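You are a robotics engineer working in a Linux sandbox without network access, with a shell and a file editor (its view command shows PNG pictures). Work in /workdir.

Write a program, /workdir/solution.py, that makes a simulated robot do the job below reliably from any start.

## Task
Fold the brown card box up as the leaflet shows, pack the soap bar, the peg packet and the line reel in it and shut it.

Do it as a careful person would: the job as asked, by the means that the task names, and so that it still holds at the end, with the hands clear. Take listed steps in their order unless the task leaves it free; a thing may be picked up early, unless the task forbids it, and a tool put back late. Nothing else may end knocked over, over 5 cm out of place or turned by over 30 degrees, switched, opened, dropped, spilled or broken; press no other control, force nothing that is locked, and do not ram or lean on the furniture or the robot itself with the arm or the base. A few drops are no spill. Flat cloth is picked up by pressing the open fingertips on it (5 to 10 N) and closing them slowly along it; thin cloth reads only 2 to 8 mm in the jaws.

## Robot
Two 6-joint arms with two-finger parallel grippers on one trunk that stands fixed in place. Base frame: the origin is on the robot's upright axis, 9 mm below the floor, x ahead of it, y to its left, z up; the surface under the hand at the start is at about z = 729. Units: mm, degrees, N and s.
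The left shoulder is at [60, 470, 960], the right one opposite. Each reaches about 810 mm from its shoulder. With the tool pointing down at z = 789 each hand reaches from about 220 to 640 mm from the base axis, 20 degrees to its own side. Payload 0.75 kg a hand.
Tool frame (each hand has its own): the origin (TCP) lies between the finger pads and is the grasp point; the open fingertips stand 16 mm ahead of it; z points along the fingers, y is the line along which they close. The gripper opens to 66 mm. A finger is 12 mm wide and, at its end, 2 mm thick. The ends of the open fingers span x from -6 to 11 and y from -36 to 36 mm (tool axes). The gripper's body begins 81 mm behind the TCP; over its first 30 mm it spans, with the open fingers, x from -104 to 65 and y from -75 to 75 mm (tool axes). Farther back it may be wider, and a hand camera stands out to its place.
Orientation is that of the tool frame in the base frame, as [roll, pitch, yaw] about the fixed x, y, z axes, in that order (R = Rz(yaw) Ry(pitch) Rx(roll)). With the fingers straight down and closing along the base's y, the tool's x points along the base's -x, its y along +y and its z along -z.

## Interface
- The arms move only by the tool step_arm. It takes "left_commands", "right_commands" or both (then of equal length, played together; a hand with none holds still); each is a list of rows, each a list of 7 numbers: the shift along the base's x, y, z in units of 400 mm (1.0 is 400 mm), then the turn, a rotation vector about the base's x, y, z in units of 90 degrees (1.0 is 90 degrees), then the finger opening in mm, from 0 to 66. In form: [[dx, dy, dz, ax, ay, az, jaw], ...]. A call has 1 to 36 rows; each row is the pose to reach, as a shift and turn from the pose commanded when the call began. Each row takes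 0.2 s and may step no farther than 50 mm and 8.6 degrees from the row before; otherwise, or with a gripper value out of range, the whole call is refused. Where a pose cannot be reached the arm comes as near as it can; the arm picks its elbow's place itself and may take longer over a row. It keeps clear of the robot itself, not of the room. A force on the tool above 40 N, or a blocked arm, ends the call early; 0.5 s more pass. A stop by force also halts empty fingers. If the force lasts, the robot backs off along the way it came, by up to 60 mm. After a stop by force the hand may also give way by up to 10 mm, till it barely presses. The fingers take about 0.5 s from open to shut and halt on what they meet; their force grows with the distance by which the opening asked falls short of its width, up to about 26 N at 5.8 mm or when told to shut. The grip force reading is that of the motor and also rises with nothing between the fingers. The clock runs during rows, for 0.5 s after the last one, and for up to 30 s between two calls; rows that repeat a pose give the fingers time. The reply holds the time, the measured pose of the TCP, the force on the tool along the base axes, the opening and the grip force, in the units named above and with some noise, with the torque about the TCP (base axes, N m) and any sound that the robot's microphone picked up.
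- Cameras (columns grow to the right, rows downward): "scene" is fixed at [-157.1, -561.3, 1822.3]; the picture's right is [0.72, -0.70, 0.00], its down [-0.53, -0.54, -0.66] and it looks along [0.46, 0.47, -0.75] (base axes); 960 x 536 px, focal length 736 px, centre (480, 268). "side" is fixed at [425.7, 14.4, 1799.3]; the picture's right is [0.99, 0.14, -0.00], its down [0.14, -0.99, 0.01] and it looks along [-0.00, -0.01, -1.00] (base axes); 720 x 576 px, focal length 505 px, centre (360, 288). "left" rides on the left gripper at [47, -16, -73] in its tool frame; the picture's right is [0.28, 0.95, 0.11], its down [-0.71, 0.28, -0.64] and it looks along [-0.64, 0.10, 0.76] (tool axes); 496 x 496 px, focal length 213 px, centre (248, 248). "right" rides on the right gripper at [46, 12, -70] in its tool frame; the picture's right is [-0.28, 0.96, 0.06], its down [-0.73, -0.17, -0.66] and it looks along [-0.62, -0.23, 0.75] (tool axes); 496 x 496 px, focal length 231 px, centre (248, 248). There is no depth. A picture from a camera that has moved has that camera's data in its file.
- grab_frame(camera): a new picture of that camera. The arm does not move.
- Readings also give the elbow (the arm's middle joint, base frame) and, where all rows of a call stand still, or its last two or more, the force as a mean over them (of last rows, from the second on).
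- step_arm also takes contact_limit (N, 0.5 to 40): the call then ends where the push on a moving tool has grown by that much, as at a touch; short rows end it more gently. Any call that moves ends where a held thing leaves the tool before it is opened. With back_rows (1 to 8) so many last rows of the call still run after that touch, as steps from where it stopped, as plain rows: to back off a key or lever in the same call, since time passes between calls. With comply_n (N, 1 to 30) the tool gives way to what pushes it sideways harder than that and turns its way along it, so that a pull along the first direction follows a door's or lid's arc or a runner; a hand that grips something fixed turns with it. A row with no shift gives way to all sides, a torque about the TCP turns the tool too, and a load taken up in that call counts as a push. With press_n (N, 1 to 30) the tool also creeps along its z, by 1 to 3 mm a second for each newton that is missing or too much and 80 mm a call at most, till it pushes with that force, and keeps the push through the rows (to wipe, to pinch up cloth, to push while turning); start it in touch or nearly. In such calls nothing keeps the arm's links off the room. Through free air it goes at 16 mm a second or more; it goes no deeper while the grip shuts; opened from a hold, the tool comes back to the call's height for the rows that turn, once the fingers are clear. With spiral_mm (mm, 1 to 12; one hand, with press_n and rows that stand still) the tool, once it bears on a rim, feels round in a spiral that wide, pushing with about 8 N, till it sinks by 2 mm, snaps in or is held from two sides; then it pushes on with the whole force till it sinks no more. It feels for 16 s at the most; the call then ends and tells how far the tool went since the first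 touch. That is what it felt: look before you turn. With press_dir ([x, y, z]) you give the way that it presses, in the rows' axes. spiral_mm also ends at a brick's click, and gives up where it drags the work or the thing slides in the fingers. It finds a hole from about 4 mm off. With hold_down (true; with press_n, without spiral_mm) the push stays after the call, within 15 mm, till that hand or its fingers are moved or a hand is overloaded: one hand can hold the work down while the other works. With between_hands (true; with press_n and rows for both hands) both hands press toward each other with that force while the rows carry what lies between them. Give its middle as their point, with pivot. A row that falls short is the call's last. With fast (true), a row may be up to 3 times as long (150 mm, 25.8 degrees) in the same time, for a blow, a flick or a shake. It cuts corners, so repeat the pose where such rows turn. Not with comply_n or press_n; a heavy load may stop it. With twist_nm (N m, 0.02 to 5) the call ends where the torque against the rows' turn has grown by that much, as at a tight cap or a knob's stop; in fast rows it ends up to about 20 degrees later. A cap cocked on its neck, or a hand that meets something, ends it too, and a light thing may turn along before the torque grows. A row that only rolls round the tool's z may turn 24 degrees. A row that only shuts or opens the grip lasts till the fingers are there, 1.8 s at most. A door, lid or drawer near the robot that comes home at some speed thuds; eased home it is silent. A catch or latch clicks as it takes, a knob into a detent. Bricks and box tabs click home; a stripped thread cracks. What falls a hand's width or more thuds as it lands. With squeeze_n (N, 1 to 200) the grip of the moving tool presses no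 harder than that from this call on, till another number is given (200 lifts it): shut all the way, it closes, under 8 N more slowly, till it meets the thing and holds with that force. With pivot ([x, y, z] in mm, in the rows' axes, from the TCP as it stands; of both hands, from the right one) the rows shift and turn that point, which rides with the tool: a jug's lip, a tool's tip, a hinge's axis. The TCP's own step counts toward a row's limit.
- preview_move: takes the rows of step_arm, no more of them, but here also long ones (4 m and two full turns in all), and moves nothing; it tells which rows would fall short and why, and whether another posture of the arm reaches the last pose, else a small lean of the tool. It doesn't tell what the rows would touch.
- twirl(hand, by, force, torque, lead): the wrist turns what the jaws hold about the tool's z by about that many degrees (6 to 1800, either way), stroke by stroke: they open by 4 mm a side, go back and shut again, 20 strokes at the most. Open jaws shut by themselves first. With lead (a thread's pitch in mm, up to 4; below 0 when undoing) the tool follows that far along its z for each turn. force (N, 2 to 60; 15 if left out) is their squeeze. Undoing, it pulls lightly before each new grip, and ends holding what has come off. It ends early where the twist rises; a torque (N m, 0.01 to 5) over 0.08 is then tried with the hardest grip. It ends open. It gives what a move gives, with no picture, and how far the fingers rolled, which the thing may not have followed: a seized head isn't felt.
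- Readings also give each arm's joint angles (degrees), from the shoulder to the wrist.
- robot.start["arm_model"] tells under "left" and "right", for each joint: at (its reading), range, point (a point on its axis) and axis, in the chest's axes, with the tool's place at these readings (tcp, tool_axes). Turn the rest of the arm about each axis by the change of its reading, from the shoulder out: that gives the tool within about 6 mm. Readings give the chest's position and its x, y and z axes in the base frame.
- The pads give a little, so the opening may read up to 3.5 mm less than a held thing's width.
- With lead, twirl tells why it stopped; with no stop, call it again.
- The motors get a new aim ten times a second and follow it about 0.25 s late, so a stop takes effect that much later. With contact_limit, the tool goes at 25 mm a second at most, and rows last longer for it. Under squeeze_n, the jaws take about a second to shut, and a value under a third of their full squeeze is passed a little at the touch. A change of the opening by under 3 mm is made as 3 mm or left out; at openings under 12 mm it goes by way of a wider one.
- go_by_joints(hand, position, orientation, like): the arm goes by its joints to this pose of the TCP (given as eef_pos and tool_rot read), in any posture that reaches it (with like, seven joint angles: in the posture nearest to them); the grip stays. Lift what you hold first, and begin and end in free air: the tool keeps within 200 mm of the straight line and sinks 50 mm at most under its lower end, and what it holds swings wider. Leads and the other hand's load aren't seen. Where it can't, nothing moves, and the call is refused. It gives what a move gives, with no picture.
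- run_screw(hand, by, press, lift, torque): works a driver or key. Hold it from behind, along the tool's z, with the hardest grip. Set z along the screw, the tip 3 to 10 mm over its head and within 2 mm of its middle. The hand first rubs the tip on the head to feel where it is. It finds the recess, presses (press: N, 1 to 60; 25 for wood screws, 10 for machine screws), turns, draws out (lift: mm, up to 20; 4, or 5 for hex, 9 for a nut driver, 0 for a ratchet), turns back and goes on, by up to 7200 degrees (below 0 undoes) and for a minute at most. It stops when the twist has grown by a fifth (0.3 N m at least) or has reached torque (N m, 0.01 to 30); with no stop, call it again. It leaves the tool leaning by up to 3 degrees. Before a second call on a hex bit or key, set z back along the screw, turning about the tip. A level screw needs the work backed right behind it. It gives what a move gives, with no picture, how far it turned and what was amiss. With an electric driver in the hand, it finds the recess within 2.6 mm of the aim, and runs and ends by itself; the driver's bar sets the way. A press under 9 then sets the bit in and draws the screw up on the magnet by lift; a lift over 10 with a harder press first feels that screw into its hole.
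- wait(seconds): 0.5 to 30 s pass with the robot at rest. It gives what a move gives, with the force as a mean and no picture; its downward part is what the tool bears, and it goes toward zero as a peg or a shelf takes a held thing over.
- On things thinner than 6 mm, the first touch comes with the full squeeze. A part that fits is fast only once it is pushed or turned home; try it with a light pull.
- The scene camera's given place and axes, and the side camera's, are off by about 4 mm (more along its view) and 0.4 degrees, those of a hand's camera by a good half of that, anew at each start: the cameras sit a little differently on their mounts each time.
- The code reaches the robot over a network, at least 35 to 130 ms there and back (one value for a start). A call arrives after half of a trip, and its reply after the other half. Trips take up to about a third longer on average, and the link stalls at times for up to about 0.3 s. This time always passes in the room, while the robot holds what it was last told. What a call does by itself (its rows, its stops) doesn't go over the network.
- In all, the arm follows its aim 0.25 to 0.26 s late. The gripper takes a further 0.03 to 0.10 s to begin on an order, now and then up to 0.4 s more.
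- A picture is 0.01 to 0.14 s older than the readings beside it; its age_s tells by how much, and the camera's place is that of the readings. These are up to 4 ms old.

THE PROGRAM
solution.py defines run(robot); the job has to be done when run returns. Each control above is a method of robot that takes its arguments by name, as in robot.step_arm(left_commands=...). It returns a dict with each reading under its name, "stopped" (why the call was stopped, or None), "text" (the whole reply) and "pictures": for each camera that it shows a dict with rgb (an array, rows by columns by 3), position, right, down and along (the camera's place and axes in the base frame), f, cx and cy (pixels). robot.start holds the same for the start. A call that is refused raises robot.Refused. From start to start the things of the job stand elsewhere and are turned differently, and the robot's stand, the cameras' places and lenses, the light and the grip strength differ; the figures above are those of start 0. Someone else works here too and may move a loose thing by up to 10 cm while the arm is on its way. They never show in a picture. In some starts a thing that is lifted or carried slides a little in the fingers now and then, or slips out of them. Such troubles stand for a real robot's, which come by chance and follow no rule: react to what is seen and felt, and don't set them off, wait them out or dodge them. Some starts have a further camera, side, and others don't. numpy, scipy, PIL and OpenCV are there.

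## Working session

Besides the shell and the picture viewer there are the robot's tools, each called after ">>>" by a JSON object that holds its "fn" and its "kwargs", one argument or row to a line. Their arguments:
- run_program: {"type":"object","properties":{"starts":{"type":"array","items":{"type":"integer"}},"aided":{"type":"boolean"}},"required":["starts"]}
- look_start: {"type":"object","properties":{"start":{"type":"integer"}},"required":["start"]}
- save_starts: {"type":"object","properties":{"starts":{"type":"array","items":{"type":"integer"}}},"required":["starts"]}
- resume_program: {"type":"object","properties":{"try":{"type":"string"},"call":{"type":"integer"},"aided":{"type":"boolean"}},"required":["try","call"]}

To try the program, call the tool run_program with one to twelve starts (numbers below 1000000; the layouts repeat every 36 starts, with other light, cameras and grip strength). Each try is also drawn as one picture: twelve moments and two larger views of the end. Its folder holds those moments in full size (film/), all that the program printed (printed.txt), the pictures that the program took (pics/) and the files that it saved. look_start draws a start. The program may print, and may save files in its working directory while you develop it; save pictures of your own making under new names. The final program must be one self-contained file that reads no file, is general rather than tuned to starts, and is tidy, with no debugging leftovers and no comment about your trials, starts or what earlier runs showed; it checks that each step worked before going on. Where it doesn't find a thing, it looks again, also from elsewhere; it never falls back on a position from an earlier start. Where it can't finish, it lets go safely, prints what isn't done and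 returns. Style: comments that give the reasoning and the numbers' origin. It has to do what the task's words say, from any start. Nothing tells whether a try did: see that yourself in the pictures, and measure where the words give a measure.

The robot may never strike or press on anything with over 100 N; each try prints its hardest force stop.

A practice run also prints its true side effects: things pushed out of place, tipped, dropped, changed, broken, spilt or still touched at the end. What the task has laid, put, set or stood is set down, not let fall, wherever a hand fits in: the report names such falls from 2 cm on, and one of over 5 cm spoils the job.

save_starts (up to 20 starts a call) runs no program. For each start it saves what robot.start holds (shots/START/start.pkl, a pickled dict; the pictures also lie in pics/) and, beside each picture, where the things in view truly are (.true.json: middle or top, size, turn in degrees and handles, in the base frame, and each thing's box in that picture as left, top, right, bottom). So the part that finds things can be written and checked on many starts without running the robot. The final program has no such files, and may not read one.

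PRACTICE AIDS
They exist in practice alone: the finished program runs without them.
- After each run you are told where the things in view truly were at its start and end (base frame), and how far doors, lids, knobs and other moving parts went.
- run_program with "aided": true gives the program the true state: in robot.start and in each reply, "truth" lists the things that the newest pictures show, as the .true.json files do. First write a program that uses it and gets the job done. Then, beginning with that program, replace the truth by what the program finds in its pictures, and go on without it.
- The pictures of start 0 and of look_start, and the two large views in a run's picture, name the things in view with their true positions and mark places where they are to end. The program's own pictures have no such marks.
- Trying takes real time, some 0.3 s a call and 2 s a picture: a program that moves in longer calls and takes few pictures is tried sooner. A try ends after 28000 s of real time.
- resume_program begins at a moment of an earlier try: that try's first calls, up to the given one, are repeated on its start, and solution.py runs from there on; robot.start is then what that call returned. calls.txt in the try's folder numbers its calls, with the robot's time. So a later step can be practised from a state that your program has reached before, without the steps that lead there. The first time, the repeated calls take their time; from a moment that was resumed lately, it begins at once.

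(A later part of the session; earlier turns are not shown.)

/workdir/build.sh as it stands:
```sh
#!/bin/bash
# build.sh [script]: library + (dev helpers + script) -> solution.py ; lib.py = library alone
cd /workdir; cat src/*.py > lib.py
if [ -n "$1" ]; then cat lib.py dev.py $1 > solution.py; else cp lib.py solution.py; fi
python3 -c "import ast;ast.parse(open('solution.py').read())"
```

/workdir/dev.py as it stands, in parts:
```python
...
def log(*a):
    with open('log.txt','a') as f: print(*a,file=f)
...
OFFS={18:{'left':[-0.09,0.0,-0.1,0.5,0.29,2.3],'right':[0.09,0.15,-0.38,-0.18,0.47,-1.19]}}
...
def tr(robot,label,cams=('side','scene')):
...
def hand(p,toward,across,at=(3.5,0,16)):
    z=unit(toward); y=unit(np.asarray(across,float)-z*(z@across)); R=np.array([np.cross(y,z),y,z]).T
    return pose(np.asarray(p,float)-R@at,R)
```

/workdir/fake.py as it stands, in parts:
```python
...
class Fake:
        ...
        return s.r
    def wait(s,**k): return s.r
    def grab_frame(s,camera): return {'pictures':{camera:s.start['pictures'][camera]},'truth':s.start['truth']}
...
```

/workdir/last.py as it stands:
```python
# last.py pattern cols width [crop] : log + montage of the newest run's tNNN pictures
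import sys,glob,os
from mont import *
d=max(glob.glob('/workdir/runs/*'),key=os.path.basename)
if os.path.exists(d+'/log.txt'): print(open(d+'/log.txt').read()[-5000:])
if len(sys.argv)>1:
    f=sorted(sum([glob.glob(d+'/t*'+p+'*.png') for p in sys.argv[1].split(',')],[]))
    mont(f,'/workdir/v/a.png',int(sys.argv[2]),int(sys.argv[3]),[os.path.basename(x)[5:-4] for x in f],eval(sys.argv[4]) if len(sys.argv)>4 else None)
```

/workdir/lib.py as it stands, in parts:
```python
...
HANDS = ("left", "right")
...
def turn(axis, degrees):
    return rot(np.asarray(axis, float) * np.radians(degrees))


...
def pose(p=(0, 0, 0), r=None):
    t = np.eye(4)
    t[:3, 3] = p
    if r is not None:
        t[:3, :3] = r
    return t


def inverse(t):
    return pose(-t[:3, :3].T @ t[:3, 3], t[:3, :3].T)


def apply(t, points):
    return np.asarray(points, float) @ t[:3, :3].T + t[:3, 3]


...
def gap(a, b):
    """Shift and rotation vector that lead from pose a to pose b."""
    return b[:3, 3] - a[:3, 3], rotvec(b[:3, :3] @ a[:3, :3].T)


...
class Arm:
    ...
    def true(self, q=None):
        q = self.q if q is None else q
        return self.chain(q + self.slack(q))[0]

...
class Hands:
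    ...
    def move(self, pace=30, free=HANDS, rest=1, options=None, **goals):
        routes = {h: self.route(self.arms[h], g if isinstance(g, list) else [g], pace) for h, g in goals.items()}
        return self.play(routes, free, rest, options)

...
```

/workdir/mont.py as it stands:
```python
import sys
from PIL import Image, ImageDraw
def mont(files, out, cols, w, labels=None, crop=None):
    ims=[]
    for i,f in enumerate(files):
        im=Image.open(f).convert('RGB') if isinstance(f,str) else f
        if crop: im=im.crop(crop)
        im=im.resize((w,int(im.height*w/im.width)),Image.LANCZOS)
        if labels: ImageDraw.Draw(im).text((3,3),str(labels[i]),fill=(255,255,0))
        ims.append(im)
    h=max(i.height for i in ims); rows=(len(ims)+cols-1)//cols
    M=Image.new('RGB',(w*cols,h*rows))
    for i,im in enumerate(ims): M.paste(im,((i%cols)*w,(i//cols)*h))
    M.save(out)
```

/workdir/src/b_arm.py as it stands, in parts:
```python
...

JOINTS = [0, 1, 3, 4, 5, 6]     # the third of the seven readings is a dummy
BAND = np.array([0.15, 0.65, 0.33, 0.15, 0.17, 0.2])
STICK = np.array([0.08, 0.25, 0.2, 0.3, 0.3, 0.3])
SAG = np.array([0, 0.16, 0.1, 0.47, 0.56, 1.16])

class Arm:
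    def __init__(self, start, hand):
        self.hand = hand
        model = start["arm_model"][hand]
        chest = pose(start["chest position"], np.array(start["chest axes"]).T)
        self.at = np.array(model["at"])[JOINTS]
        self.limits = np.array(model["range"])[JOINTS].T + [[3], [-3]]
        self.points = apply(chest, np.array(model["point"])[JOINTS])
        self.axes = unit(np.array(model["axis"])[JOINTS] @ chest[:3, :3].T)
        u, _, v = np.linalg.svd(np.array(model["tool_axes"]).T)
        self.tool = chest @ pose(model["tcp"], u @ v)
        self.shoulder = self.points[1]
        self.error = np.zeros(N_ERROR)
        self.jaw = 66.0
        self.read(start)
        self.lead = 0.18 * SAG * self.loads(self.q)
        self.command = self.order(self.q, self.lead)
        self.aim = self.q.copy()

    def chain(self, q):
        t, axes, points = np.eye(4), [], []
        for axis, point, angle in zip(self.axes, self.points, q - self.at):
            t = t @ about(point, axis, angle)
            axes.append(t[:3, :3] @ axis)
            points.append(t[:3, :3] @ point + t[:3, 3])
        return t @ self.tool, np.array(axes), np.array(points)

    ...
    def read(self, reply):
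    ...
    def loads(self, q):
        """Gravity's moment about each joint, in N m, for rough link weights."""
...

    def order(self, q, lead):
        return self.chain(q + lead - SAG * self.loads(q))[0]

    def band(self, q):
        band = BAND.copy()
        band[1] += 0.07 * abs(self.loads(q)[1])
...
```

>>> {"fn": "run_program", "kwargs": {
  "starts": [18]
}}

```text
start 18: the program ran to its end; ended at 0 s after 5 calls; force stops 0; side effects: none; picture: runs/012_start18/film.png
truly, at the start (base frame, mm): brown card box middle [392.0, 46.0, 720.0], turned -4.0 degrees; soap bar middle [319.0, -212.0, 734.0], turned 91.0 degrees; brown card box inside top [392.0, 48.0, 721.0], turned -4.0 degrees; peg packet middle [422.0, -238.0, 734.0], turned -42.0 degrees; line reel middle [489.0, -291.0, 734.0], turned 123.0 degrees; small white tray middle [406.0, -248.0, 725.0], turned -103.0 degrees; brown card box inner wall middle [381.0, -126.0, 720.0], turned to -0.0 degrees (shut 90.0, open 0.0); brown card box left side middle [270.0, 54.0, 720.0], turned to 0.0 degrees (shut 90.0, open 0.0); brown card box wall top middle [382.0, -97.0, 720.0], turned to -0.0 degrees (shut 90.0, open 0.0); brown card box back wall middle [399.0, 161.0, 720.0], turned to -0.0 degrees (shut 90.0, open 0.0); brown card box left back ear middle [278.0, 168.0, 720.0], turned to 0.0 degrees (shut 90.0, open 0.0); brown card box front wall middle [384.0, -69.0, 720.0], turned to -0.0 degrees (shut 90.0, open 0.0); brown card box left front ear middle [263.0, -61.0, 720.0], turned to -0.0 degrees (shut 90.0, open 0.0); brown card box right side middle [514.0, 38.0, 720.0], turned to 0.0 degrees (shut 90.0, open 0.0); brown card box right front ear middle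 [506.0, -77.0, 720.0], turned to -0.0 degrees (shut 90.0, open 0.0); brown card box right back ear middle [521.0, 152.0, 720.0], turned to 0.0 degrees (shut 90.0, open 0.0)
truly, at the end (base frame, mm): brown card box middle [392.0, 46.0, 720.0], turned -4.0 degrees; soap bar middle [319.0, -212.0, 734.0], turned 91.0 degrees; brown card box inside top [392.0, 48.0, 721.0], turned -4.0 degrees; peg packet middle [422.0, -238.0, 734.0], turned -42.0 degrees; line reel middle [489.0, -291.0, 734.0], turned 123.0 degrees; small white tray middle [406.0, -248.0, 725.0], turned -103.0 degrees; brown card box inner wall middle [381.0, -126.0, 720.0], turned to -0.0 degrees (shut 90.0, open 0.0); brown card box left side middle [270.0, 54.0, 720.0], turned to 0.0 degrees (shut 90.0, open 0.0); brown card box wall top middle [382.0, -97.0, 720.0], turned to -0.0 degrees (shut 90.0, open 0.0); brown card box back wall middle [399.0, 161.0, 720.0], turned to -0.0 degrees (shut 90.0, open 0.0); brown card box left back ear middle [278.0, 168.0, 720.0], turned to 0.0 degrees (shut 90.0, open 0.0); brown card box front wall middle [384.0, -69.0, 720.0], turned to -0.0 degrees (shut 90.0, open 0.0); brown card box left front ear middle [263.0, -61.0, 720.0], turned to -0.0 degrees (shut 90.0, open 0.0); brown card box right side middle [514.0, 38.0, 720.0], turned to 0.0 degrees (shut 90.0, open 0.0); brown card box right front ear middle [506.0, -77.0, 720.0], turned to -0.0 degrees (shut 90.0, open 0.0); brown card box right back ear middle [521.0, 152.0, 720.0], turned to 0.0 degrees (shut 90.0, open 0.0)
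truly, parts that move: brown card box inner wall turns from 90 (shut) to 0 (open) degrees: -0 at the start, -0 to -0 on the way, -0 at the end; brown card box left side turns from 90 (shut) to 0 (open) degrees: 0 at the start, 0 to 0 on the way, 0 at the end; brown card box wall top turns from 90 (shut) to 0 (open) degrees: -0 at the start, -0 to -0 on the way, -0 at the end; brown card box back wall turns from 90 (shut) to 0 (open) degrees: -0 at the start, -0 to -0 on the way, -0 at the end; brown card box left back ear turns from 90 (shut) to 0 (open) degrees: 0 at the start, 0 to 0 on the way, 0 at the end; brown card box front wall turns from 90 (shut) to 0 (open) degrees: -0 at the start, -0 to -0 on the way, -0 at the end; brown card box left front ear turns from 90 (shut) to 0 (open) degrees: -0 at the start, -0 to -0 on the way, -0 at the end; brown card box right side turns from 90 (shut) to 0 (open) degrees: 0 at the start, 0 to 0 on the way, 0 at the end
```

```bash
cd /workdir && python3 last.py
```

```text
300 {'stopped': None, 'text': 'every row is in reach', 'every row is in reach': ''}
260 {'stopped': None, 'text': 'every row is in reach', 'every row is in reach': ''}
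240 {'stopped': None, 'text': "left hand would fall short: row 2 (row 2: the arm would meet the robot's body; short by 27.0 mm and 0.0 degrees; no clear posture reaches the last pose from here; it does with the tool turned by [0.0, 15.0, 0.0] degrees about the base axes)", 'left hand would fall short': "row 2 (row 2: the arm would meet the robot's body; short by 27.0 mm and 0.0 degrees; no clear posture reaches the last pose from here; it does with the tool turned by [0.0, 15.0, 0.0] degrees about the base axes)"}
220 {'stopped': None, 'text': "left hand would fall short: row 2 (row 2: the arm would meet the robot's body; short by 98.0 mm and 0.0 degrees; no clear posture reaches the last pose from here; it does with the tool turned by [0.0, 30.0, 0.0] degrees about the base axes)", 'left hand would fall short': "row 2 (row 2: the arm would meet the robot's body; short by 98.0 mm and 0.0 degrees; no clear posture reaches the last pose from here; it does with the tool turned by [0.0, 30.0, 0.0] degrees about the base axes)"}
200 {'stopped': None, 'text': "left hand would fall short: row 2 (row 2: the arm would meet the robot's body; short by 116.0 mm and 0.0 degrees; no clear posture reaches the last pose from here)", 'left hand would fall short': "row 2 (row 2: the arm would meet the robot's body; short by 116.0 mm and 0.0 degrees; no clear posture reaches the last pose from here)"}
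```

```bash
cd /workdir
cat > x/e2.py <<'EOF'
def run(robot):
    H=Hands(robot); L,R=H.left,H.right
    for h in HANDS: H.arms[h].error[:6]=OFFS[18][h]
    def row(arm,T,jaw=66): 
        s,w=gap(arm.command,T); return [*map(float,np.r_[s/400,w/(np.pi/2)]),jaw]
    for y in (0,150,300):
      for z in (720,760):
        lo,hi=150,300
        for _ in range(7):
            x=(lo+hi)/2
            r=robot.preview_move(left_commands=[row(L,hand([300,y,900],-Z,X)),row(L,hand([300,y,z],-Z,X)),row(L,hand([x,y,z],-Z,X))])
            if 'short' in r['text']: lo=x
            else: hi=x
        log('deck',y,z,hi)
    B=pose([392,46,720],turn(Z,-3.7))
    D=lambda u,v,z,a=0:B@hand([u,v,z],-Z,turn(Z,a)@[1,1,0])
    tip=lambda:apply(inverse(B)@L.true(),[3.5,0,16])
    H.move(left=D(0,70,40)); H.move(pace=8,left=D(0,70,6))
    H.move(pace=3,free=(),left=D(0,70,-2),rest=2); log(tip(),L.force)
    H.move(pace=5,free=(),left=D(0,110,-2),rest=2); log(tip(),L.force); tr(robot,'drag',('side','left'))
    H.move(pace=5,free=(),left=D(0,110,-2,15),rest=2); log(tip(),L.force); tr(robot,'turn',('side','left'))
    H.move(pace=3,free=(),left=D(0,110,-7,15),rest=2); log(tip(),L.force)
    H.move(pace=5,free=(),left=D(0,150,-7,15),rest=2); log(tip(),L.force); tr(robot,'drag2',('side','left'))
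    H.move(pace=5,free=(),left=D(0,150,-7,0),rest=2); log(tip(),L.force); tr(robot,'turn2',('side','left'))
    log(H.reply['text'])
    H.move(pace=8,left=D(0,150,40)); B,A=tr(robot,'up',('side','left'))
EOF
./build.sh x/e2.py; sed -i 's/^    def wait(s,\*\*k): return s.r/&\n    def preview_move(s,**k): return {"text":""}/' fake.py; python3 fake.py 18
```

```text
18 ok 9 20
```

>>> {"fn": "run_program", "kwargs": {
  "starts": [18],
  "aided": true
}}

```text
start 18: the program ran to its end; ended at 24 s after 61 calls; force stops 0; side effects: none; picture: runs/013_start18/film.png
truly, at the start (base frame, mm): brown card box middle [392.0, 46.0, 720.0], turned -4.0 degrees; soap bar middle [319.0, -212.0, 734.0], turned 91.0 degrees; brown card box inside top [392.0, 48.0, 721.0], turned -4.0 degrees; peg packet middle [422.0, -238.0, 734.0], turned -42.0 degrees; line reel middle [489.0, -291.0, 734.0], turned 123.0 degrees; small white tray middle [406.0, -248.0, 725.0], turned -103.0 degrees; brown card box inner wall middle [381.0, -126.0, 720.0], turned to -0.0 degrees (shut 90.0, open 0.0); brown card box left side middle [270.0, 54.0, 720.0], turned to 0.0 degrees (shut 90.0, open 0.0); brown card box wall top middle [382.0, -97.0, 720.0], turned to -0.0 degrees (shut 90.0, open 0.0); brown card box back wall middle [399.0, 161.0, 720.0], turned to -0.0 degrees (shut 90.0, open 0.0); brown card box left back ear middle [278.0, 168.0, 720.0], turned to 0.0 degrees (shut 90.0, open 0.0); brown card box front wall middle [384.0, -69.0, 720.0], turned to -0.0 degrees (shut 90.0, open 0.0); brown card box left front ear middle [263.0, -61.0, 720.0], turned to -0.0 degrees (shut 90.0, open 0.0); brown card box right side middle [514.0, 38.0, 720.0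], turned to 0.0 degrees (shut 90.0, open 0.0); brown card box right front ear middle [506.0, -77.0, 720.0], turned to -0.0 degrees (shut 90.0, open 0.0); brown card box right back ear middle [521.0, 152.0, 720.0], turned to 0.0 degrees (shut 90.0, open 0.0)
truly, at the end (base frame, mm): brown card box middle [394.0, 99.0, 720.0], turned -3.0 degrees; soap bar middle [319.0, -212.0, 734.0], turned 91.0 degrees; brown card box inside top [394.0, 100.0, 721.0], turned -3.0 degrees; peg packet middle [422.0, -238.0, 734.0], turned -42.0 degrees; line reel middle [489.0, -291.0, 734.0], turned 123.0 degrees; brown card box back wall middle [399.0, 213.0, 720.0], turned to -0.0 degrees (shut 90.0, open 0.0); brown card box right back ear middle [521.0, 207.0, 720.0], turned to 0.0 degrees (shut 90.0, open 0.0); brown card box left back ear middle [277.0, 218.0, 720.0], turned to 0.0 degrees (shut 90.0, open 0.0); brown card box lid middle [404.0, 323.0, 720.0], turned to 0.0 degrees (shut 90.0, open 0.0); brown card box right side middle [516.0, 93.0, 720.0], turned to 0.0 degrees (shut 90.0, open 0.0); brown card box left side middle [272.0, 104.0, 720.0], turned to 0.0 degrees (shut 90.0, open 0.0); brown card box right lid wing middle [516.0, 321.0, 720.0], turned to 0.0 degrees (shut 90.0, open 0.0); brown card box left lid wing middle [293.0, 331.0, 720.0], turned to 0.0 degrees (shut 90.0, open 0.0); brown card box front wall middle [389.0, -16.0, 720.0], turned to 0.0 degrees (shut 90.0, open 0.0); brown card box lid flap middle [409.0, 428.0, 720.0], turned to -0.0 degrees (shut 90.0, open 0.0); brown card box wall top middle [388.0, -45.0, 720.0], turned to -0.0 degrees (shut 90.0, open 0.0)
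truly, parts that move: brown card box inner wall turns from 90 (shut) to 0 (open) degrees: -0 at the start, -0 to -0 on the way, -0 at the end; brown card box left side turns from 90 (shut) to 0 (open) degrees: 0 at the start, 0 to 0 on the way, 0 at the end; brown card box wall top turns from 90 (shut) to 0 (open) degrees: -0 at the start, -0 to -0 on the way, -0 at the end; brown card box back wall turns from 90 (shut) to 0 (open) degrees: -0 at the start, -0 to -0 on the way, -0 at the end; brown card box left back ear turns from 90 (shut) to 0 (open) degrees: 0 at the start, 0 to 0 on the way, 0 at the end; brown card box front wall turns from 90 (shut) to 0 (open) degrees: -0 at the start, -0 to -0 on the way, 0 at the end; brown card box left front ear turns from 90 (shut) to 0 (open) degrees: -0 at the start, -0 to -0 on the way, -0 at the end; brown card box right side turns from 90 (shut) to 0 (open) degrees: 0 at the start, 0 to 0 on the way, 0 at the end
```

```bash
cd /workdir && python3 last.py
```

```text
deck 0 720 249.609375
deck 0 760 234.375
deck 150 720 249.609375
deck 150 760 234.375
deck 300 720 249.609375
deck 300 760 234.375
[ 1.2 69.6  1. ] [-6.1  7.1 10.9]
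[  2.1 106.9   1.4] [ 7.  -8.8 -1.7]
drag ([396.0, 64.0, 720.0], -3.0, 0) 
[  2.9 108.5   1.5] [ 8.6 -7.7 -2.7]
turn ([393.0, 67.0, 720.0], -3.0, 0) 
[  3.5 108.3   1.1] [-10.3   8.9  17.2]
[  3.9 142.8   1.7] [ 6.7 -9.3  2.3]
drag2 ([397.0, 94.0, 720.0], -2.0, 0) 
[  3.5 145.9   1.6] [ 1.7 -2.4  0.7]
turn2 ([395.0, 98.0, 720.0], -3.0, 0) 
t: 20.8
left_eef_pos: [407.4, 189.1, 737.4]
left_tool_rot: [179.3, 1.4, 128.1]
left_force: [5.8, -5.5, 0.8]
left_mean force: [1.68, -2.4, 0.66]
left_ft_torque: [0.12, 0.19, -0.04]
left_finger_gap: 66.0
left_grasp_force: 0.1
left_joint angles: [39.1, 39.2, 0.0, 97.5, -0.6, 41.9, -12.3]
left_elbow: [242.9, 321.1, 1154.9]
right_eef_pos: [376.5, -293.4, 967.8]
right_tool_rot: [-179.5, -0.5, -179.9]
right_force: [0.2, -0.1, 0.3]
right_mean force: [0.14, -0.68, 0.27]
right_ft_torque: [-0.03, 0.12, -0.01]
right_finger_gap: 66.0
right_grasp_force: 0.1
right_joint angles: [29.3, 3.6, 0.0, 103.5, -0.2, 73.6, 29.2]
right_elbow: [128.1, -431.9, 1256.0]
left joints allow a turn about the tool's z of: [160.0, -180.0]
chest position: [0.1, -0.0, 960.0]
chest axes: [[1.0, 0.0, 0.0], [0.0, 1.0, 0.0], [0.0, 0.0, 1.0]]
up ([394.0, 99.0, 720.0], -3.0, 0) 
```

```bash
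cd /workdir
cat > x/e1.py <<'EOF'
def run(robot):
    H=Hands(robot); L,R=H.left,H.right
    for h in HANDS: H.arms[h].error[:6]=OFFS[18][h]
    B=pose([392,46,720],turn(Z,-3.7))
    hold=lambda z:B@hand([40,-50,z],[.3,.8,-1],-X)
    def P(a,r,t=-3,dz=0): return B@hand([-96.6-r*np.cos(np.radians(a)),30,r*np.sin(np.radians(a))+dz],turn(Y,t)@-Z,X,(3.5,-33,16))
    tip=lambda:apply(inverse(B)@L.true(),[3.5,-33,16])
    H.move(left=P(0,60,dz=40),right=(hold(40),0))
    H.move(pace=8,left=P(0,60,dz=4),right=hold(6))
    H.move(pace=3,free=(),left=P(0,60,dz=-3),right=hold(-7),rest=2); log(tip(),L.force,R.force)
    H.move(pace=3,free=(),left=P(0,46,dz=-3),rest=2); log(tip(),L.force,R.force); log(H.reply['text'][:200])
    tr(robot,'edge',('side','left'))
    last=0
    for a in (10,20,35,50):
        H.move(pace=3,free=(),left=[P(b,45,dz=-1) for b in np.linspace(last,a,4)[1:]]); log(tip(),L.force); last=a
        tr(robot,f'a{a}',('side','left'))
    for a in (50,70,90,110,130):
        H.move(pace=5,free=(),left=[P(b,36) for b in np.linspace(a-30,a,4)]); log(tip(),L.force)
        tr(robot,f'p{a}',('side','left'))
        H.move(pace=5,free=(),left=[P(b,36) for b in np.linspace(a,a-45,4)])
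        tr(robot,f'rel{a}',('side','left'))
    robot.wait(seconds=10); tr(robot,'late',('side','left'))
EOF
./build.sh x/e1.py; python3 fake.py 18
```

```text
18 ok 18 46
```

>>> {"fn": "run_program", "kwargs": {
  "starts": [18],
  "aided": true
}}

```text
start 18: the program ran to its end; ended at 64 s after 51 calls; force stops 0; side effects: gift box is still touched; picture: runs/014_start18/film.png
truly, at the start (base frame, mm): brown card box middle [392.0, 46.0, 720.0], turned -4.0 degrees; soap bar middle [319.0, -212.0, 734.0], turned 91.0 degrees; brown card box inside top [392.0, 48.0, 721.0], turned -4.0 degrees; peg packet middle [422.0, -238.0, 734.0], turned -42.0 degrees; line reel middle [489.0, -291.0, 734.0], turned 123.0 degrees; small white tray middle [406.0, -248.0, 725.0], turned -103.0 degrees; brown card box inner wall middle [381.0, -126.0, 720.0], turned to -0.0 degrees (shut 90.0, open 0.0); brown card box left side middle [270.0, 54.0, 720.0], turned to 0.0 degrees (shut 90.0, open 0.0); brown card box wall top middle [382.0, -97.0, 720.0], turned to -0.0 degrees (shut 90.0, open 0.0); brown card box back wall middle [399.0, 161.0, 720.0], turned to -0.0 degrees (shut 90.0, open 0.0); brown card box left back ear middle [278.0, 168.0, 720.0], turned to 0.0 degrees (shut 90.0, open 0.0); brown card box front wall middle [384.0, -69.0, 720.0], turned to -0.0 degrees (shut 90.0, open 0.0); brown card box left front ear middle [263.0, -61.0, 720.0], turned to -0.0 degrees (shut 90.0, open 0.0); brown card box right side middle [514.0, 38.0, 720.0], turned to 0.0 degrees (shut 90.0, open 0.0); brown card box right front ear middle [506.0, -77.0, 720.0], turned to -0.0 degrees (shut 90.0, open 0.0); brown card box right back ear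 middle [521.0, 152.0, 720.0], turned to 0.0 degrees (shut 90.0, open 0.0)
truly, at the end (base frame, mm): brown card box middle [397.0, 51.0, 720.0], turned -3.0 degrees; soap bar middle [319.0, -212.0, 734.0], turned 91.0 degrees; brown card box inside top [397.0, 53.0, 721.0], turned -3.0 degrees; peg packet middle [422.0, -238.0, 734.0], turned -42.0 degrees; line reel middle [489.0, -291.0, 734.0], turned 123.0 degrees; brown card box front wall middle [390.0, -63.0, 720.0], turned to 0.0 degrees (shut 90.0, open 0.0); brown card box left side middle [275.0, 58.0, 720.0], turned to 0.2 degrees (shut 90.0, open 0.0); brown card box wall top middle [389.0, -92.0, 720.0], turned to -0.0 degrees (shut 90.0, open 0.0); brown card box right front ear middle [512.0, -70.0, 720.0], turned to 0.0 degrees (shut 90.0, open 0.0); brown card box right side middle [519.0, 44.0, 720.0], turned to 0.0 degrees (shut 90.0, open 0.0); brown card box left back ear middle [282.0, 172.0, 720.0], turned to 0.0 degrees (shut 90.0, open 0.0); brown card box inner wall middle [387.0, -120.0, 720.0], turned to -0.0 degrees (shut 90.0, open 0.0); brown card box back wall middle [403.0, 166.0, 720.0], turned to 0.0 degrees (shut 90.0, open 0.0); brown card box left front ear middle [268.0, -56.0, 720.0], turned to 0.0 degrees (shut 90.0, open 0.0); brown card box right back ear middle [525.0, 158.0, 720.0], turned to 0.0 degrees (shut 90.0, open 0.0); brown card box left lid wing middle [298.0, 285.0, 720.0], turned to 0.0 degrees (shut 90.0, open 0.0)
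truly, parts that move: brown card box inner wall turns from 90 (shut) to 0 (open) degrees: -0 at the start, -0 to -0 on the way, -0 at the end; brown card box left side turns from 90 (shut) to 0 (open) degrees: 0 at the start, 0 to 0.2 on the way, 0.2 at the end; brown card box wall top turns from 90 (shut) to 0 (open) degrees: -0 at the start, -0 to -0 on the way, -0 at the end; brown card box back wall turns from 90 (shut) to 0 (open) degrees: -0 at the start, -0 to -0 on the way, 0 at the end; brown card box left back ear turns from 90 (shut) to 0 (open) degrees: 0 at the start, 0 to 0 on the way, 0 at the end; brown card box front wall turns from 90 (shut) to 0 (open) degrees: -0 at the start, -0 to -0 on the way, 0 at the end; brown card box left front ear turns from 90 (shut) to 0 (open) degrees: -0 at the start, -0 to -0 on the way, 0 at the end; brown card box right side turns from 90 (shut) to 0 (open) degrees: 0 at the start, 0 to 0 on the way, 0 at the end
```

```bash
cd /workdir && python3 last.py left 4 400
```

```text
[-157.1   30.5   -2.2] [ 1.3 -0.5 10.1] [-8.  -7.9 16.4]
[-148.3   29.    -2.2] [-9.9 10.4 10.7] [-7.6 -7.2 15.1]
t: 9.8
left_eef_pos: [278.4, 78.8, 734.9]
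left_tool_rot: [177.1, -0.2, 83.5]
left_force: [-9.3, 11.1, 11.3]
left_mean force: [-9.91, 10.39, 10.73]
left_ft_torque: [0.0, -0.08, 0.02]
left_finger_gap: 6
edge ([396.0, 51.0, 720.0], -3.0, 0) 
[-142.1   29.4    5.6] [-0.1 -0.7 -5.8]
a10 ([397.0, 51.0, 720.0], -3.0, 0) 
[-139.9   31.6   13. ] [-0.4  0.3 -5.6]
a20 ([397.0, 51.0, 720.0], -3.0, 0) 
[-134.1   31.9   23.3] [-0.3  0.  -5.6]
a35 ([397.0, 51.0, 720.0], -3.0, 0) 
[-126.    32.5   32.2] [-1.  -0.3 -6.1]
a50 ([397.0, 51.0, 720.0], -3.0, 0) 
[-121.2   30.9   24.8] [-0.2  0.8 -5.8]
p50 ([397.0, 51.0, 720.0], -3.0, 0) 
rel50 ([397.0, 51.0, 720.0], -3.0, 0) 
[-109.7   30.7   32.7] [-5.6  7.6  1.9]
p70 ([397.0, 51.0, 720.0], -3.0, 0) 
rel70 ([397.0, 51.0, 720.0], -3.0, 0) 
[-98.   30.9  35.3] [-6.3  9.7  2.8]
p90 ([397.0, 51.0, 720.0], -3.0, 0) 
rel90 ([397.0, 51.0, 720.0], -3.0, 0) 
[-85.5  29.9  32.5] [-6.6  9.   2.5]
p110 ([397.0, 51.0, 720.0], -3.0, 0) 
rel110 ([397.0, 51.0, 720.0], -3.0, 0) 
[-74.3  31.3  26.4] [-7.   8.7  2. ]
p130 ([397.0, 51.0, 720.0], -3.0, 0) 
rel130 ([397.0, 51.0, 720.0], -3.0, 0) 
late ([397.0, 51.0, 720.0], -3.0, 0) 
```

View /workdir/v/a.png

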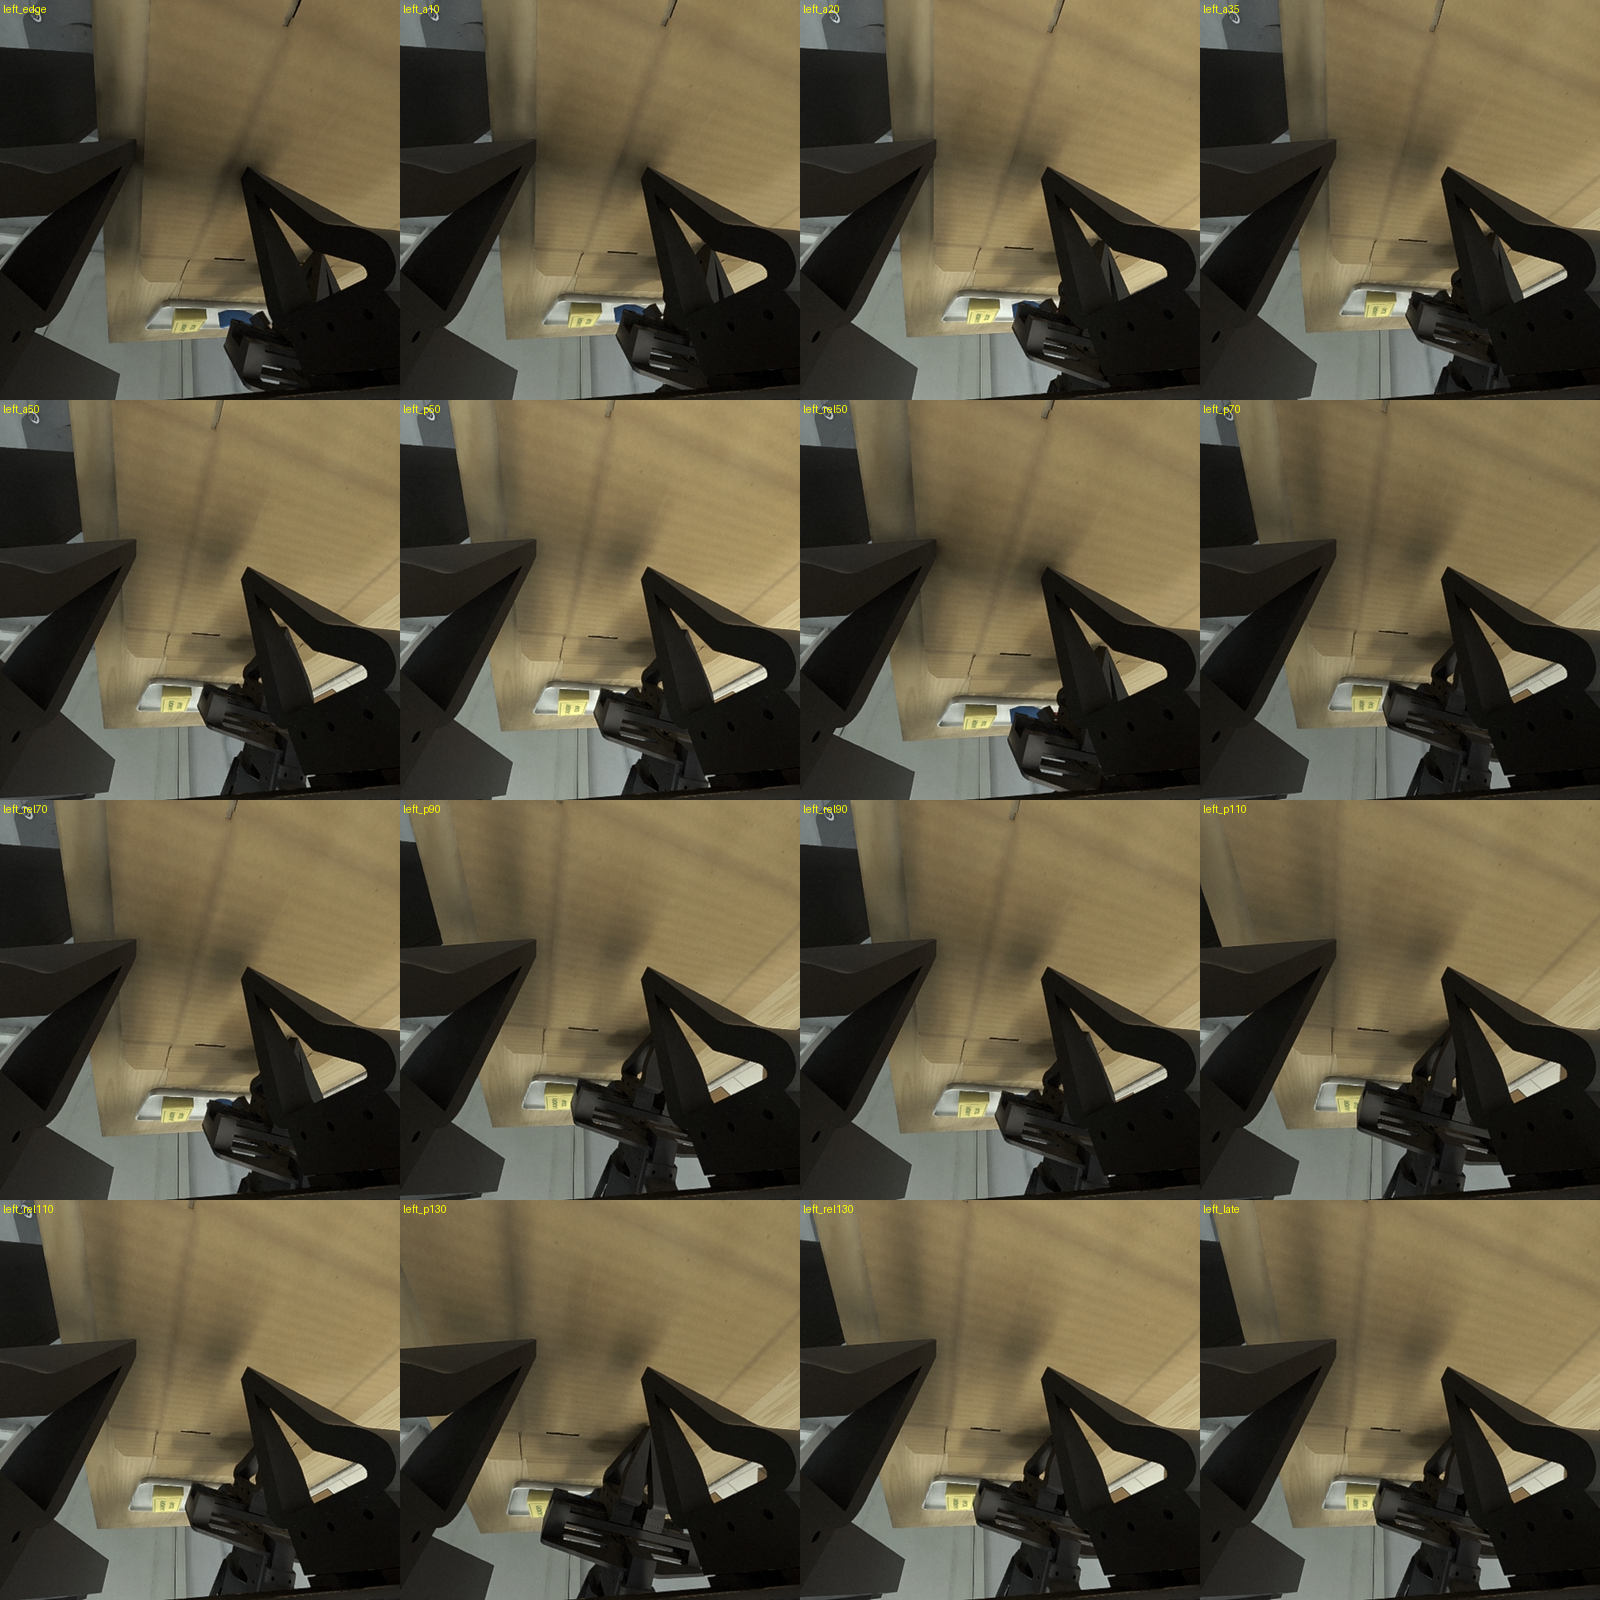

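```bash
cd /workdir && python3 - <<'EOF'
s=open('src/b_arm.py').read()
s=s.replace("SAG = np.array([0, 0.16,","SAG = np.array([0.16, 0.16,")
s=s.replace("        self.jaw = 66.0\n","        self.jaw = 66.0\n        self.push = np.zeros(3)\n")
s=s.replace('''    def order(self, q, lead):
        return self.chain(q + lead - SAG * self.loads(q))[0]
''','''    def order(self, q, lead):
        t, axes, points = self.chain(q)
        pushing = np.cross(axes, apply(t, TIP) - points) @ self.push / 1000
        return self.chain(q + lead + SAG * (pushing - self.loads(q)))[0]
''')
s=s.replace("JOINTS = [","TIP = np.array([3.5, 0, 16])\nJOINTS = [")
open('src/b_arm.py','w').write(s)
EOF
cat > x/e1.py <<'EOF'
def run(robot):
    H=Hands(robot); L,R=H.left,H.right
    for h in HANDS: H.arms[h].error[:6]=OFFS[18][h]
    B=pose([392,46,720],turn(Z,-3.7))
    hold=lambda z:B@hand([40,-50,z],[.3,.8,-1],-X)
    def P(a,r,t=-3,dz=0): return B@hand([-96.6-r*np.cos(np.radians(a)),10,r*np.sin(np.radians(a))+dz],turn(Y,t)@-Z,X,(3.5,-33,16))
    tip=lambda:apply(inverse(B)@L.true(),[3.5,-33,16])
    rtip=lambda:apply(inverse(B)@R.true(),TIP)
    H.move(left=P(0,60,dz=40),right=(hold(40),0))
    H.move(pace=8,left=P(0,60,dz=4),right=hold(6)); log(rtip())
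    H.move(pace=3,free=(),left=P(0,60,dz=-2),right=hold(0.5),rest=2); log(tip(),L.force,rtip(),R.force)
    R.push=-8*Z; H.move(pace=3,free=(),right=hold(0.5),rest=2); log(rtip(),R.force)
    B,_=tr(robot,'held',('side',))
    H.move(pace=3,free=(),left=P(0,46,dz=-2),rest=2); log(tip(),L.force,R.force)
    tr(robot,'edge',('side','left'))
    last=0
    for a in (10,20,35,50):
        H.move(pace=3,free=(),left=[P(b,44,dz=-1) for b in np.linspace(last,a,4)[1:]]); log(tip(),L.force); last=a
        tr(robot,f'a{a}',('side','left'))
    for a in (50,70,90,110,130):
        H.move(pace=5,free=(),left=[P(b,36) for b in np.linspace(a-30,a,4)]); log(tip(),L.force)
        tr(robot,f'p{a}',('side','left'))
        H.move(pace=5,free=(),left=[P(b,36) for b in np.linspace(a,a-45,4)])
        tr(robot,f'rel{a}',('side','left'))
    robot.wait(seconds=10); tr(robot,'late',('side','left'))
EOF
./build.sh x/e1.py; python3 fake.py 18
```

```text
18 ok 19 46
```

>>> {"fn": "run_program", "kwargs": {
  "starts": [18],
  "aided": true
}}

```text
start 18: the program ran to its end; ended at 65 s after 53 calls; force stops 0; side effects: gift box is still touched; picture: runs/015_start18/film.png
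truly, at the start (base frame, mm): brown card box middle [392.0, 46.0, 720.0], turned -4.0 degrees; soap bar middle [319.0, -212.0, 734.0], turned 91.0 degrees; brown card box inside top [392.0, 48.0, 721.0], turned -4.0 degrees; peg packet middle [422.0, -238.0, 734.0], turned -42.0 degrees; line reel middle [489.0, -291.0, 734.0], turned 123.0 degrees; small white tray middle [406.0, -248.0, 725.0], turned -103.0 degrees; brown card box inner wall middle [381.0, -126.0, 720.0], turned to -0.0 degrees (shut 90.0, open 0.0); brown card box left side middle [270.0, 54.0, 720.0], turned to 0.0 degrees (shut 90.0, open 0.0); brown card box wall top middle [382.0, -97.0, 720.0], turned to -0.0 degrees (shut 90.0, open 0.0); brown card box back wall middle [399.0, 161.0, 720.0], turned to -0.0 degrees (shut 90.0, open 0.0); brown card box left back ear middle [278.0, 168.0, 720.0], turned to 0.0 degrees (shut 90.0, open 0.0); brown card box front wall middle [384.0, -69.0, 720.0], turned to -0.0 degrees (shut 90.0, open 0.0); brown card box left front ear middle [263.0, -61.0, 720.0], turned to -0.0 degrees (shut 90.0, open 0.0); brown card box right side middle [514.0, 38.0, 720.0], turned to 0.0 degrees (shut 90.0, open 0.0); brown card box right front ear middle [506.0, -77.0, 720.0], turned to -0.0 degrees (shut 90.0, open 0.0); brown card box right back ear middle [521.0, 152.0, 720.0], turned to 0.0 degrees (shut 90.0, open 0.0)
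truly, at the end (base frame, mm): brown card box middle [396.0, 50.0, 720.0], turned -4.0 degrees; soap bar middle [319.0, -212.0, 734.0], turned 91.0 degrees; brown card box inside top [396.0, 51.0, 721.0], turned -4.0 degrees; peg packet middle [422.0, -238.0, 734.0], turned -42.0 degrees; line reel middle [489.0, -291.0, 734.0], turned 123.0 degrees; brown card box front wall middle [388.0, -65.0, 720.0], turned to 0.0 degrees (shut 90.0, open 0.0); brown card box left side middle [274.0, 58.0, 720.0], turned to 0.9 degrees (shut 90.0, open 0.0); brown card box wall top middle [386.0, -94.0, 720.0], turned to -0.0 degrees (shut 90.0, open 0.0); brown card box right front ear middle [510.0, -74.0, 720.0], turned to -0.0 degrees (shut 90.0, open 0.0); brown card box right side middle [518.0, 41.0, 720.0], turned to 0.0 degrees (shut 90.0, open 0.0); brown card box inner wall middle [384.0, -122.0, 720.0], turned to -0.0 degrees (shut 90.0, open 0.0); brown card box left back ear middle [282.0, 172.0, 720.0], turned to 0.0 degrees (shut 90.0, open 0.0); brown card box left front ear middle [266.0, -56.0, 720.0], turned to -0.0 degrees (shut 90.0, open 0.0); brown card box back wall middle [404.0, 164.0, 720.0], turned to 0.0 degrees (shut 90.0, open 0.0); brown card box right back ear middle [526.0, 155.0, 720.0], turned to 0.0 degrees (shut 90.0, open 0.0); brown card box left lid wing middle [301.0, 285.0, 720.0], turned to 0.0 degrees (shut 90.0, open 0.0)
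truly, parts that move: brown card box inner wall turns from 90 (shut) to 0 (open) degrees: -0 at the start, -0 to -0 on the way, -0 at the end; brown card box left side turns from 90 (shut) to 0 (open) degrees: 0 at the start, 0 to 4 on the way, 0.9 at the end; brown card box wall top turns from 90 (shut) to 0 (open) degrees: -0 at the start, -0 to -0 on the way, -0 at the end; brown card box back wall turns from 90 (shut) to 0 (open) degrees: -0 at the start, -0 to -0 on the way, 0 at the end; brown card box left back ear turns from 90 (shut) to 0 (open) degrees: 0 at the start, 0 to 0 on the way, 0 at the end; brown card box front wall turns from 90 (shut) to 0 (open) degrees: -0 at the start, -0 to -0 on the way, 0 at the end; brown card box left front ear turns from 90 (shut) to 0 (open) degrees: -0 at the start, -0 to -0 on the way, -0 at the end; brown card box right side turns from 90 (shut) to 0 (open) degrees: 0 at the start, 0 to 0 on the way, 0 at the end
```

```bash
cd /workdir && python3 last.py left 4 300
```

```text
[ 38.5 -50.5   5.7]
[-156.7    9.7   -2.2] [-2.4  6.8  5.5] [ 41.1 -47.5   5.5] [-5.9 -6.3 11. ]
[ 41.5 -46.7   5.4] [-7.3 -6.7 15.6]
held ([394.0, 49.0, 720.0], -3.0, 0) 
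[-147.1    9.7   -2.2] [-6.5  8.2  5.2] [-7.2 -7.  15.8]
edge ([394.0, 49.0, 720.0], -3.0, 0) 
[-145.3   12.1    2.1] [-2.2 -0.5 -8.4]
a10 ([396.0, 50.0, 720.0], -4.0, 0) s-=4
[-138.7    9.8   13.5] [-0.3 -1.6 -6.1]
a20 ([396.0, 50.0, 720.0], -4.0, 0) s-=1
[-132.9   11.    22.7] [-1.  -0.2 -6. ]
a35 ([396.0, 50.0, 720.0], -4.0, 0) s-=1
[-125.3   10.2   31.5] [-0.5 -0.1 -6.3]
a50 ([396.0, 50.0, 720.0], -4.0, 0) s-=1
[-120.4   10.1   26.3] [-0.8  1.4 -5.5]
p50 ([396.0, 50.0, 720.0], -4.0, 0) s-=1
rel50 ([396.0, 50.0, 720.0], -4.0, 0) s-=1
[-110.     9.9   32.3] [-7.2  9.2  2.8]
p70 ([396.0, 50.0, 720.0], -4.0, 0) s-=1
rel70 ([396.0, 50.0, 720.0], -4.0, 0) s-=1
[-97.8  10.2  34.1] [-6.5  8.2  2.1]
p90 ([396.0, 50.0, 720.0], -4.0, 0) s-=1
rel90 ([396.0, 50.0, 720.0], -4.0, 0) s-=1
[-85.2  10.6  32.4] [-5.7  8.5  2.4]
p110 ([396.0, 50.0, 720.0], -4.0, 0) s-=1
rel110 ([396.0, 50.0, 720.0], -4.0, 0) s-=1
[-74.5  11.3  25.8] [-6.4  9.8  1.6]
p130 ([396.0, 50.0, 720.0], -4.0, 0) s-=1
rel130 ([396.0, 50.0, 720.0], -4.0, 0) s-=1
late ([396.0, 50.0, 720.0], -4.0, 0) s-=1
```

```bash
cd /workdir
cat > x/e3.py <<'EOF'
def run(robot):
    H=Hands(robot); L,R=H.left,H.right
    for h in HANDS: H.arms[h].error[:6]=OFFS[18][h]
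    B=pose([392,46,720],turn(Z,-3.7))
    # back wall is out; use the far side with the left hand leaning along v
    def P(z,t,g=66,u=84.5): return (B@hand([u,50,z],turn(Y,t)@turn(X,-20)@-Z,turn(Y,t)@X,(8.5,-g/2,16)),g)
    tips=lambda:apply(inverse(B)@L.true(),[[8.5,-L.opening/2,16],[8.5,L.opening/2,16]]).ravel()
    st=lambda:log('   ',tips(),L.force,L.opening,H.reply['left_grasp_force'])
    H.move(left=P(40,2))
    for F,g,phi in ((12,60,15),(20,58,25)):
        H.move(pace=8,left=P(5,2)); st()
        H.move(pace=3,free=(),left=P(1,2)); st()
        L.push=-F*Z; H.move(pace=3,free=(),left=P(1,2),rest=2); st()
        H.move(pace=3,free=(),left=P(1,2,g),rest=2); st()
        tr(robot,'pinched',('side','left'))
        H.move(pace=5,free=(),left=[P(1,2+phi*f,g-3*f) for f in (.25,.5,.75,1)],rest=2); st()
        tr(robot,'lifted',('side','left'))
        L.push=0*Z; H.move(pace=8,left=[P(3,2+phi),P(30,2+phi)]); st()
        B,_=tr(robot,'free',('side','left'))
        H.move(left=P(40,2))
EOF
./build.sh x/e3.py; python3 fake.py 18
```

```text
18 
  File "/workdir/solution.py", line 557, in run
    H.move(pace=5,free=(),left=[P(1,2+phi*f,g-3*f) for f in (.25,.5,.75,1)],rest=2); st()
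    ~~~~~~^^^^^^^^^^^^^^^^^^^^^^^^^^^^^^^^^^^^^^^^^^^^^^^^^^^^^^^^^^^^^^^^^^^^^^^^^
  File "/workdir/solution.py", line 203, in move
    routes = {h: self.route(self.arms[h], g if isinstance(g, list) else [g], pace) for h, g in goals.items()}
                 ~~~~~~~~~~^^^^^^^^^^^^^^^^^^^^^^^^^^^^^^^^^^^^^^^^^^^^^^^^^^^^^^^
  File "/workdir/solution.py", line 197, in route
    raise Failed(f"the {arm.hand} arm does not reach {goal[:3, 3].round()} {q.round()}")
<run_path>.Failed: the left arm does not reach [512.  86. 732.] [ 33.  67.  36.  24.  76. -68.]
```

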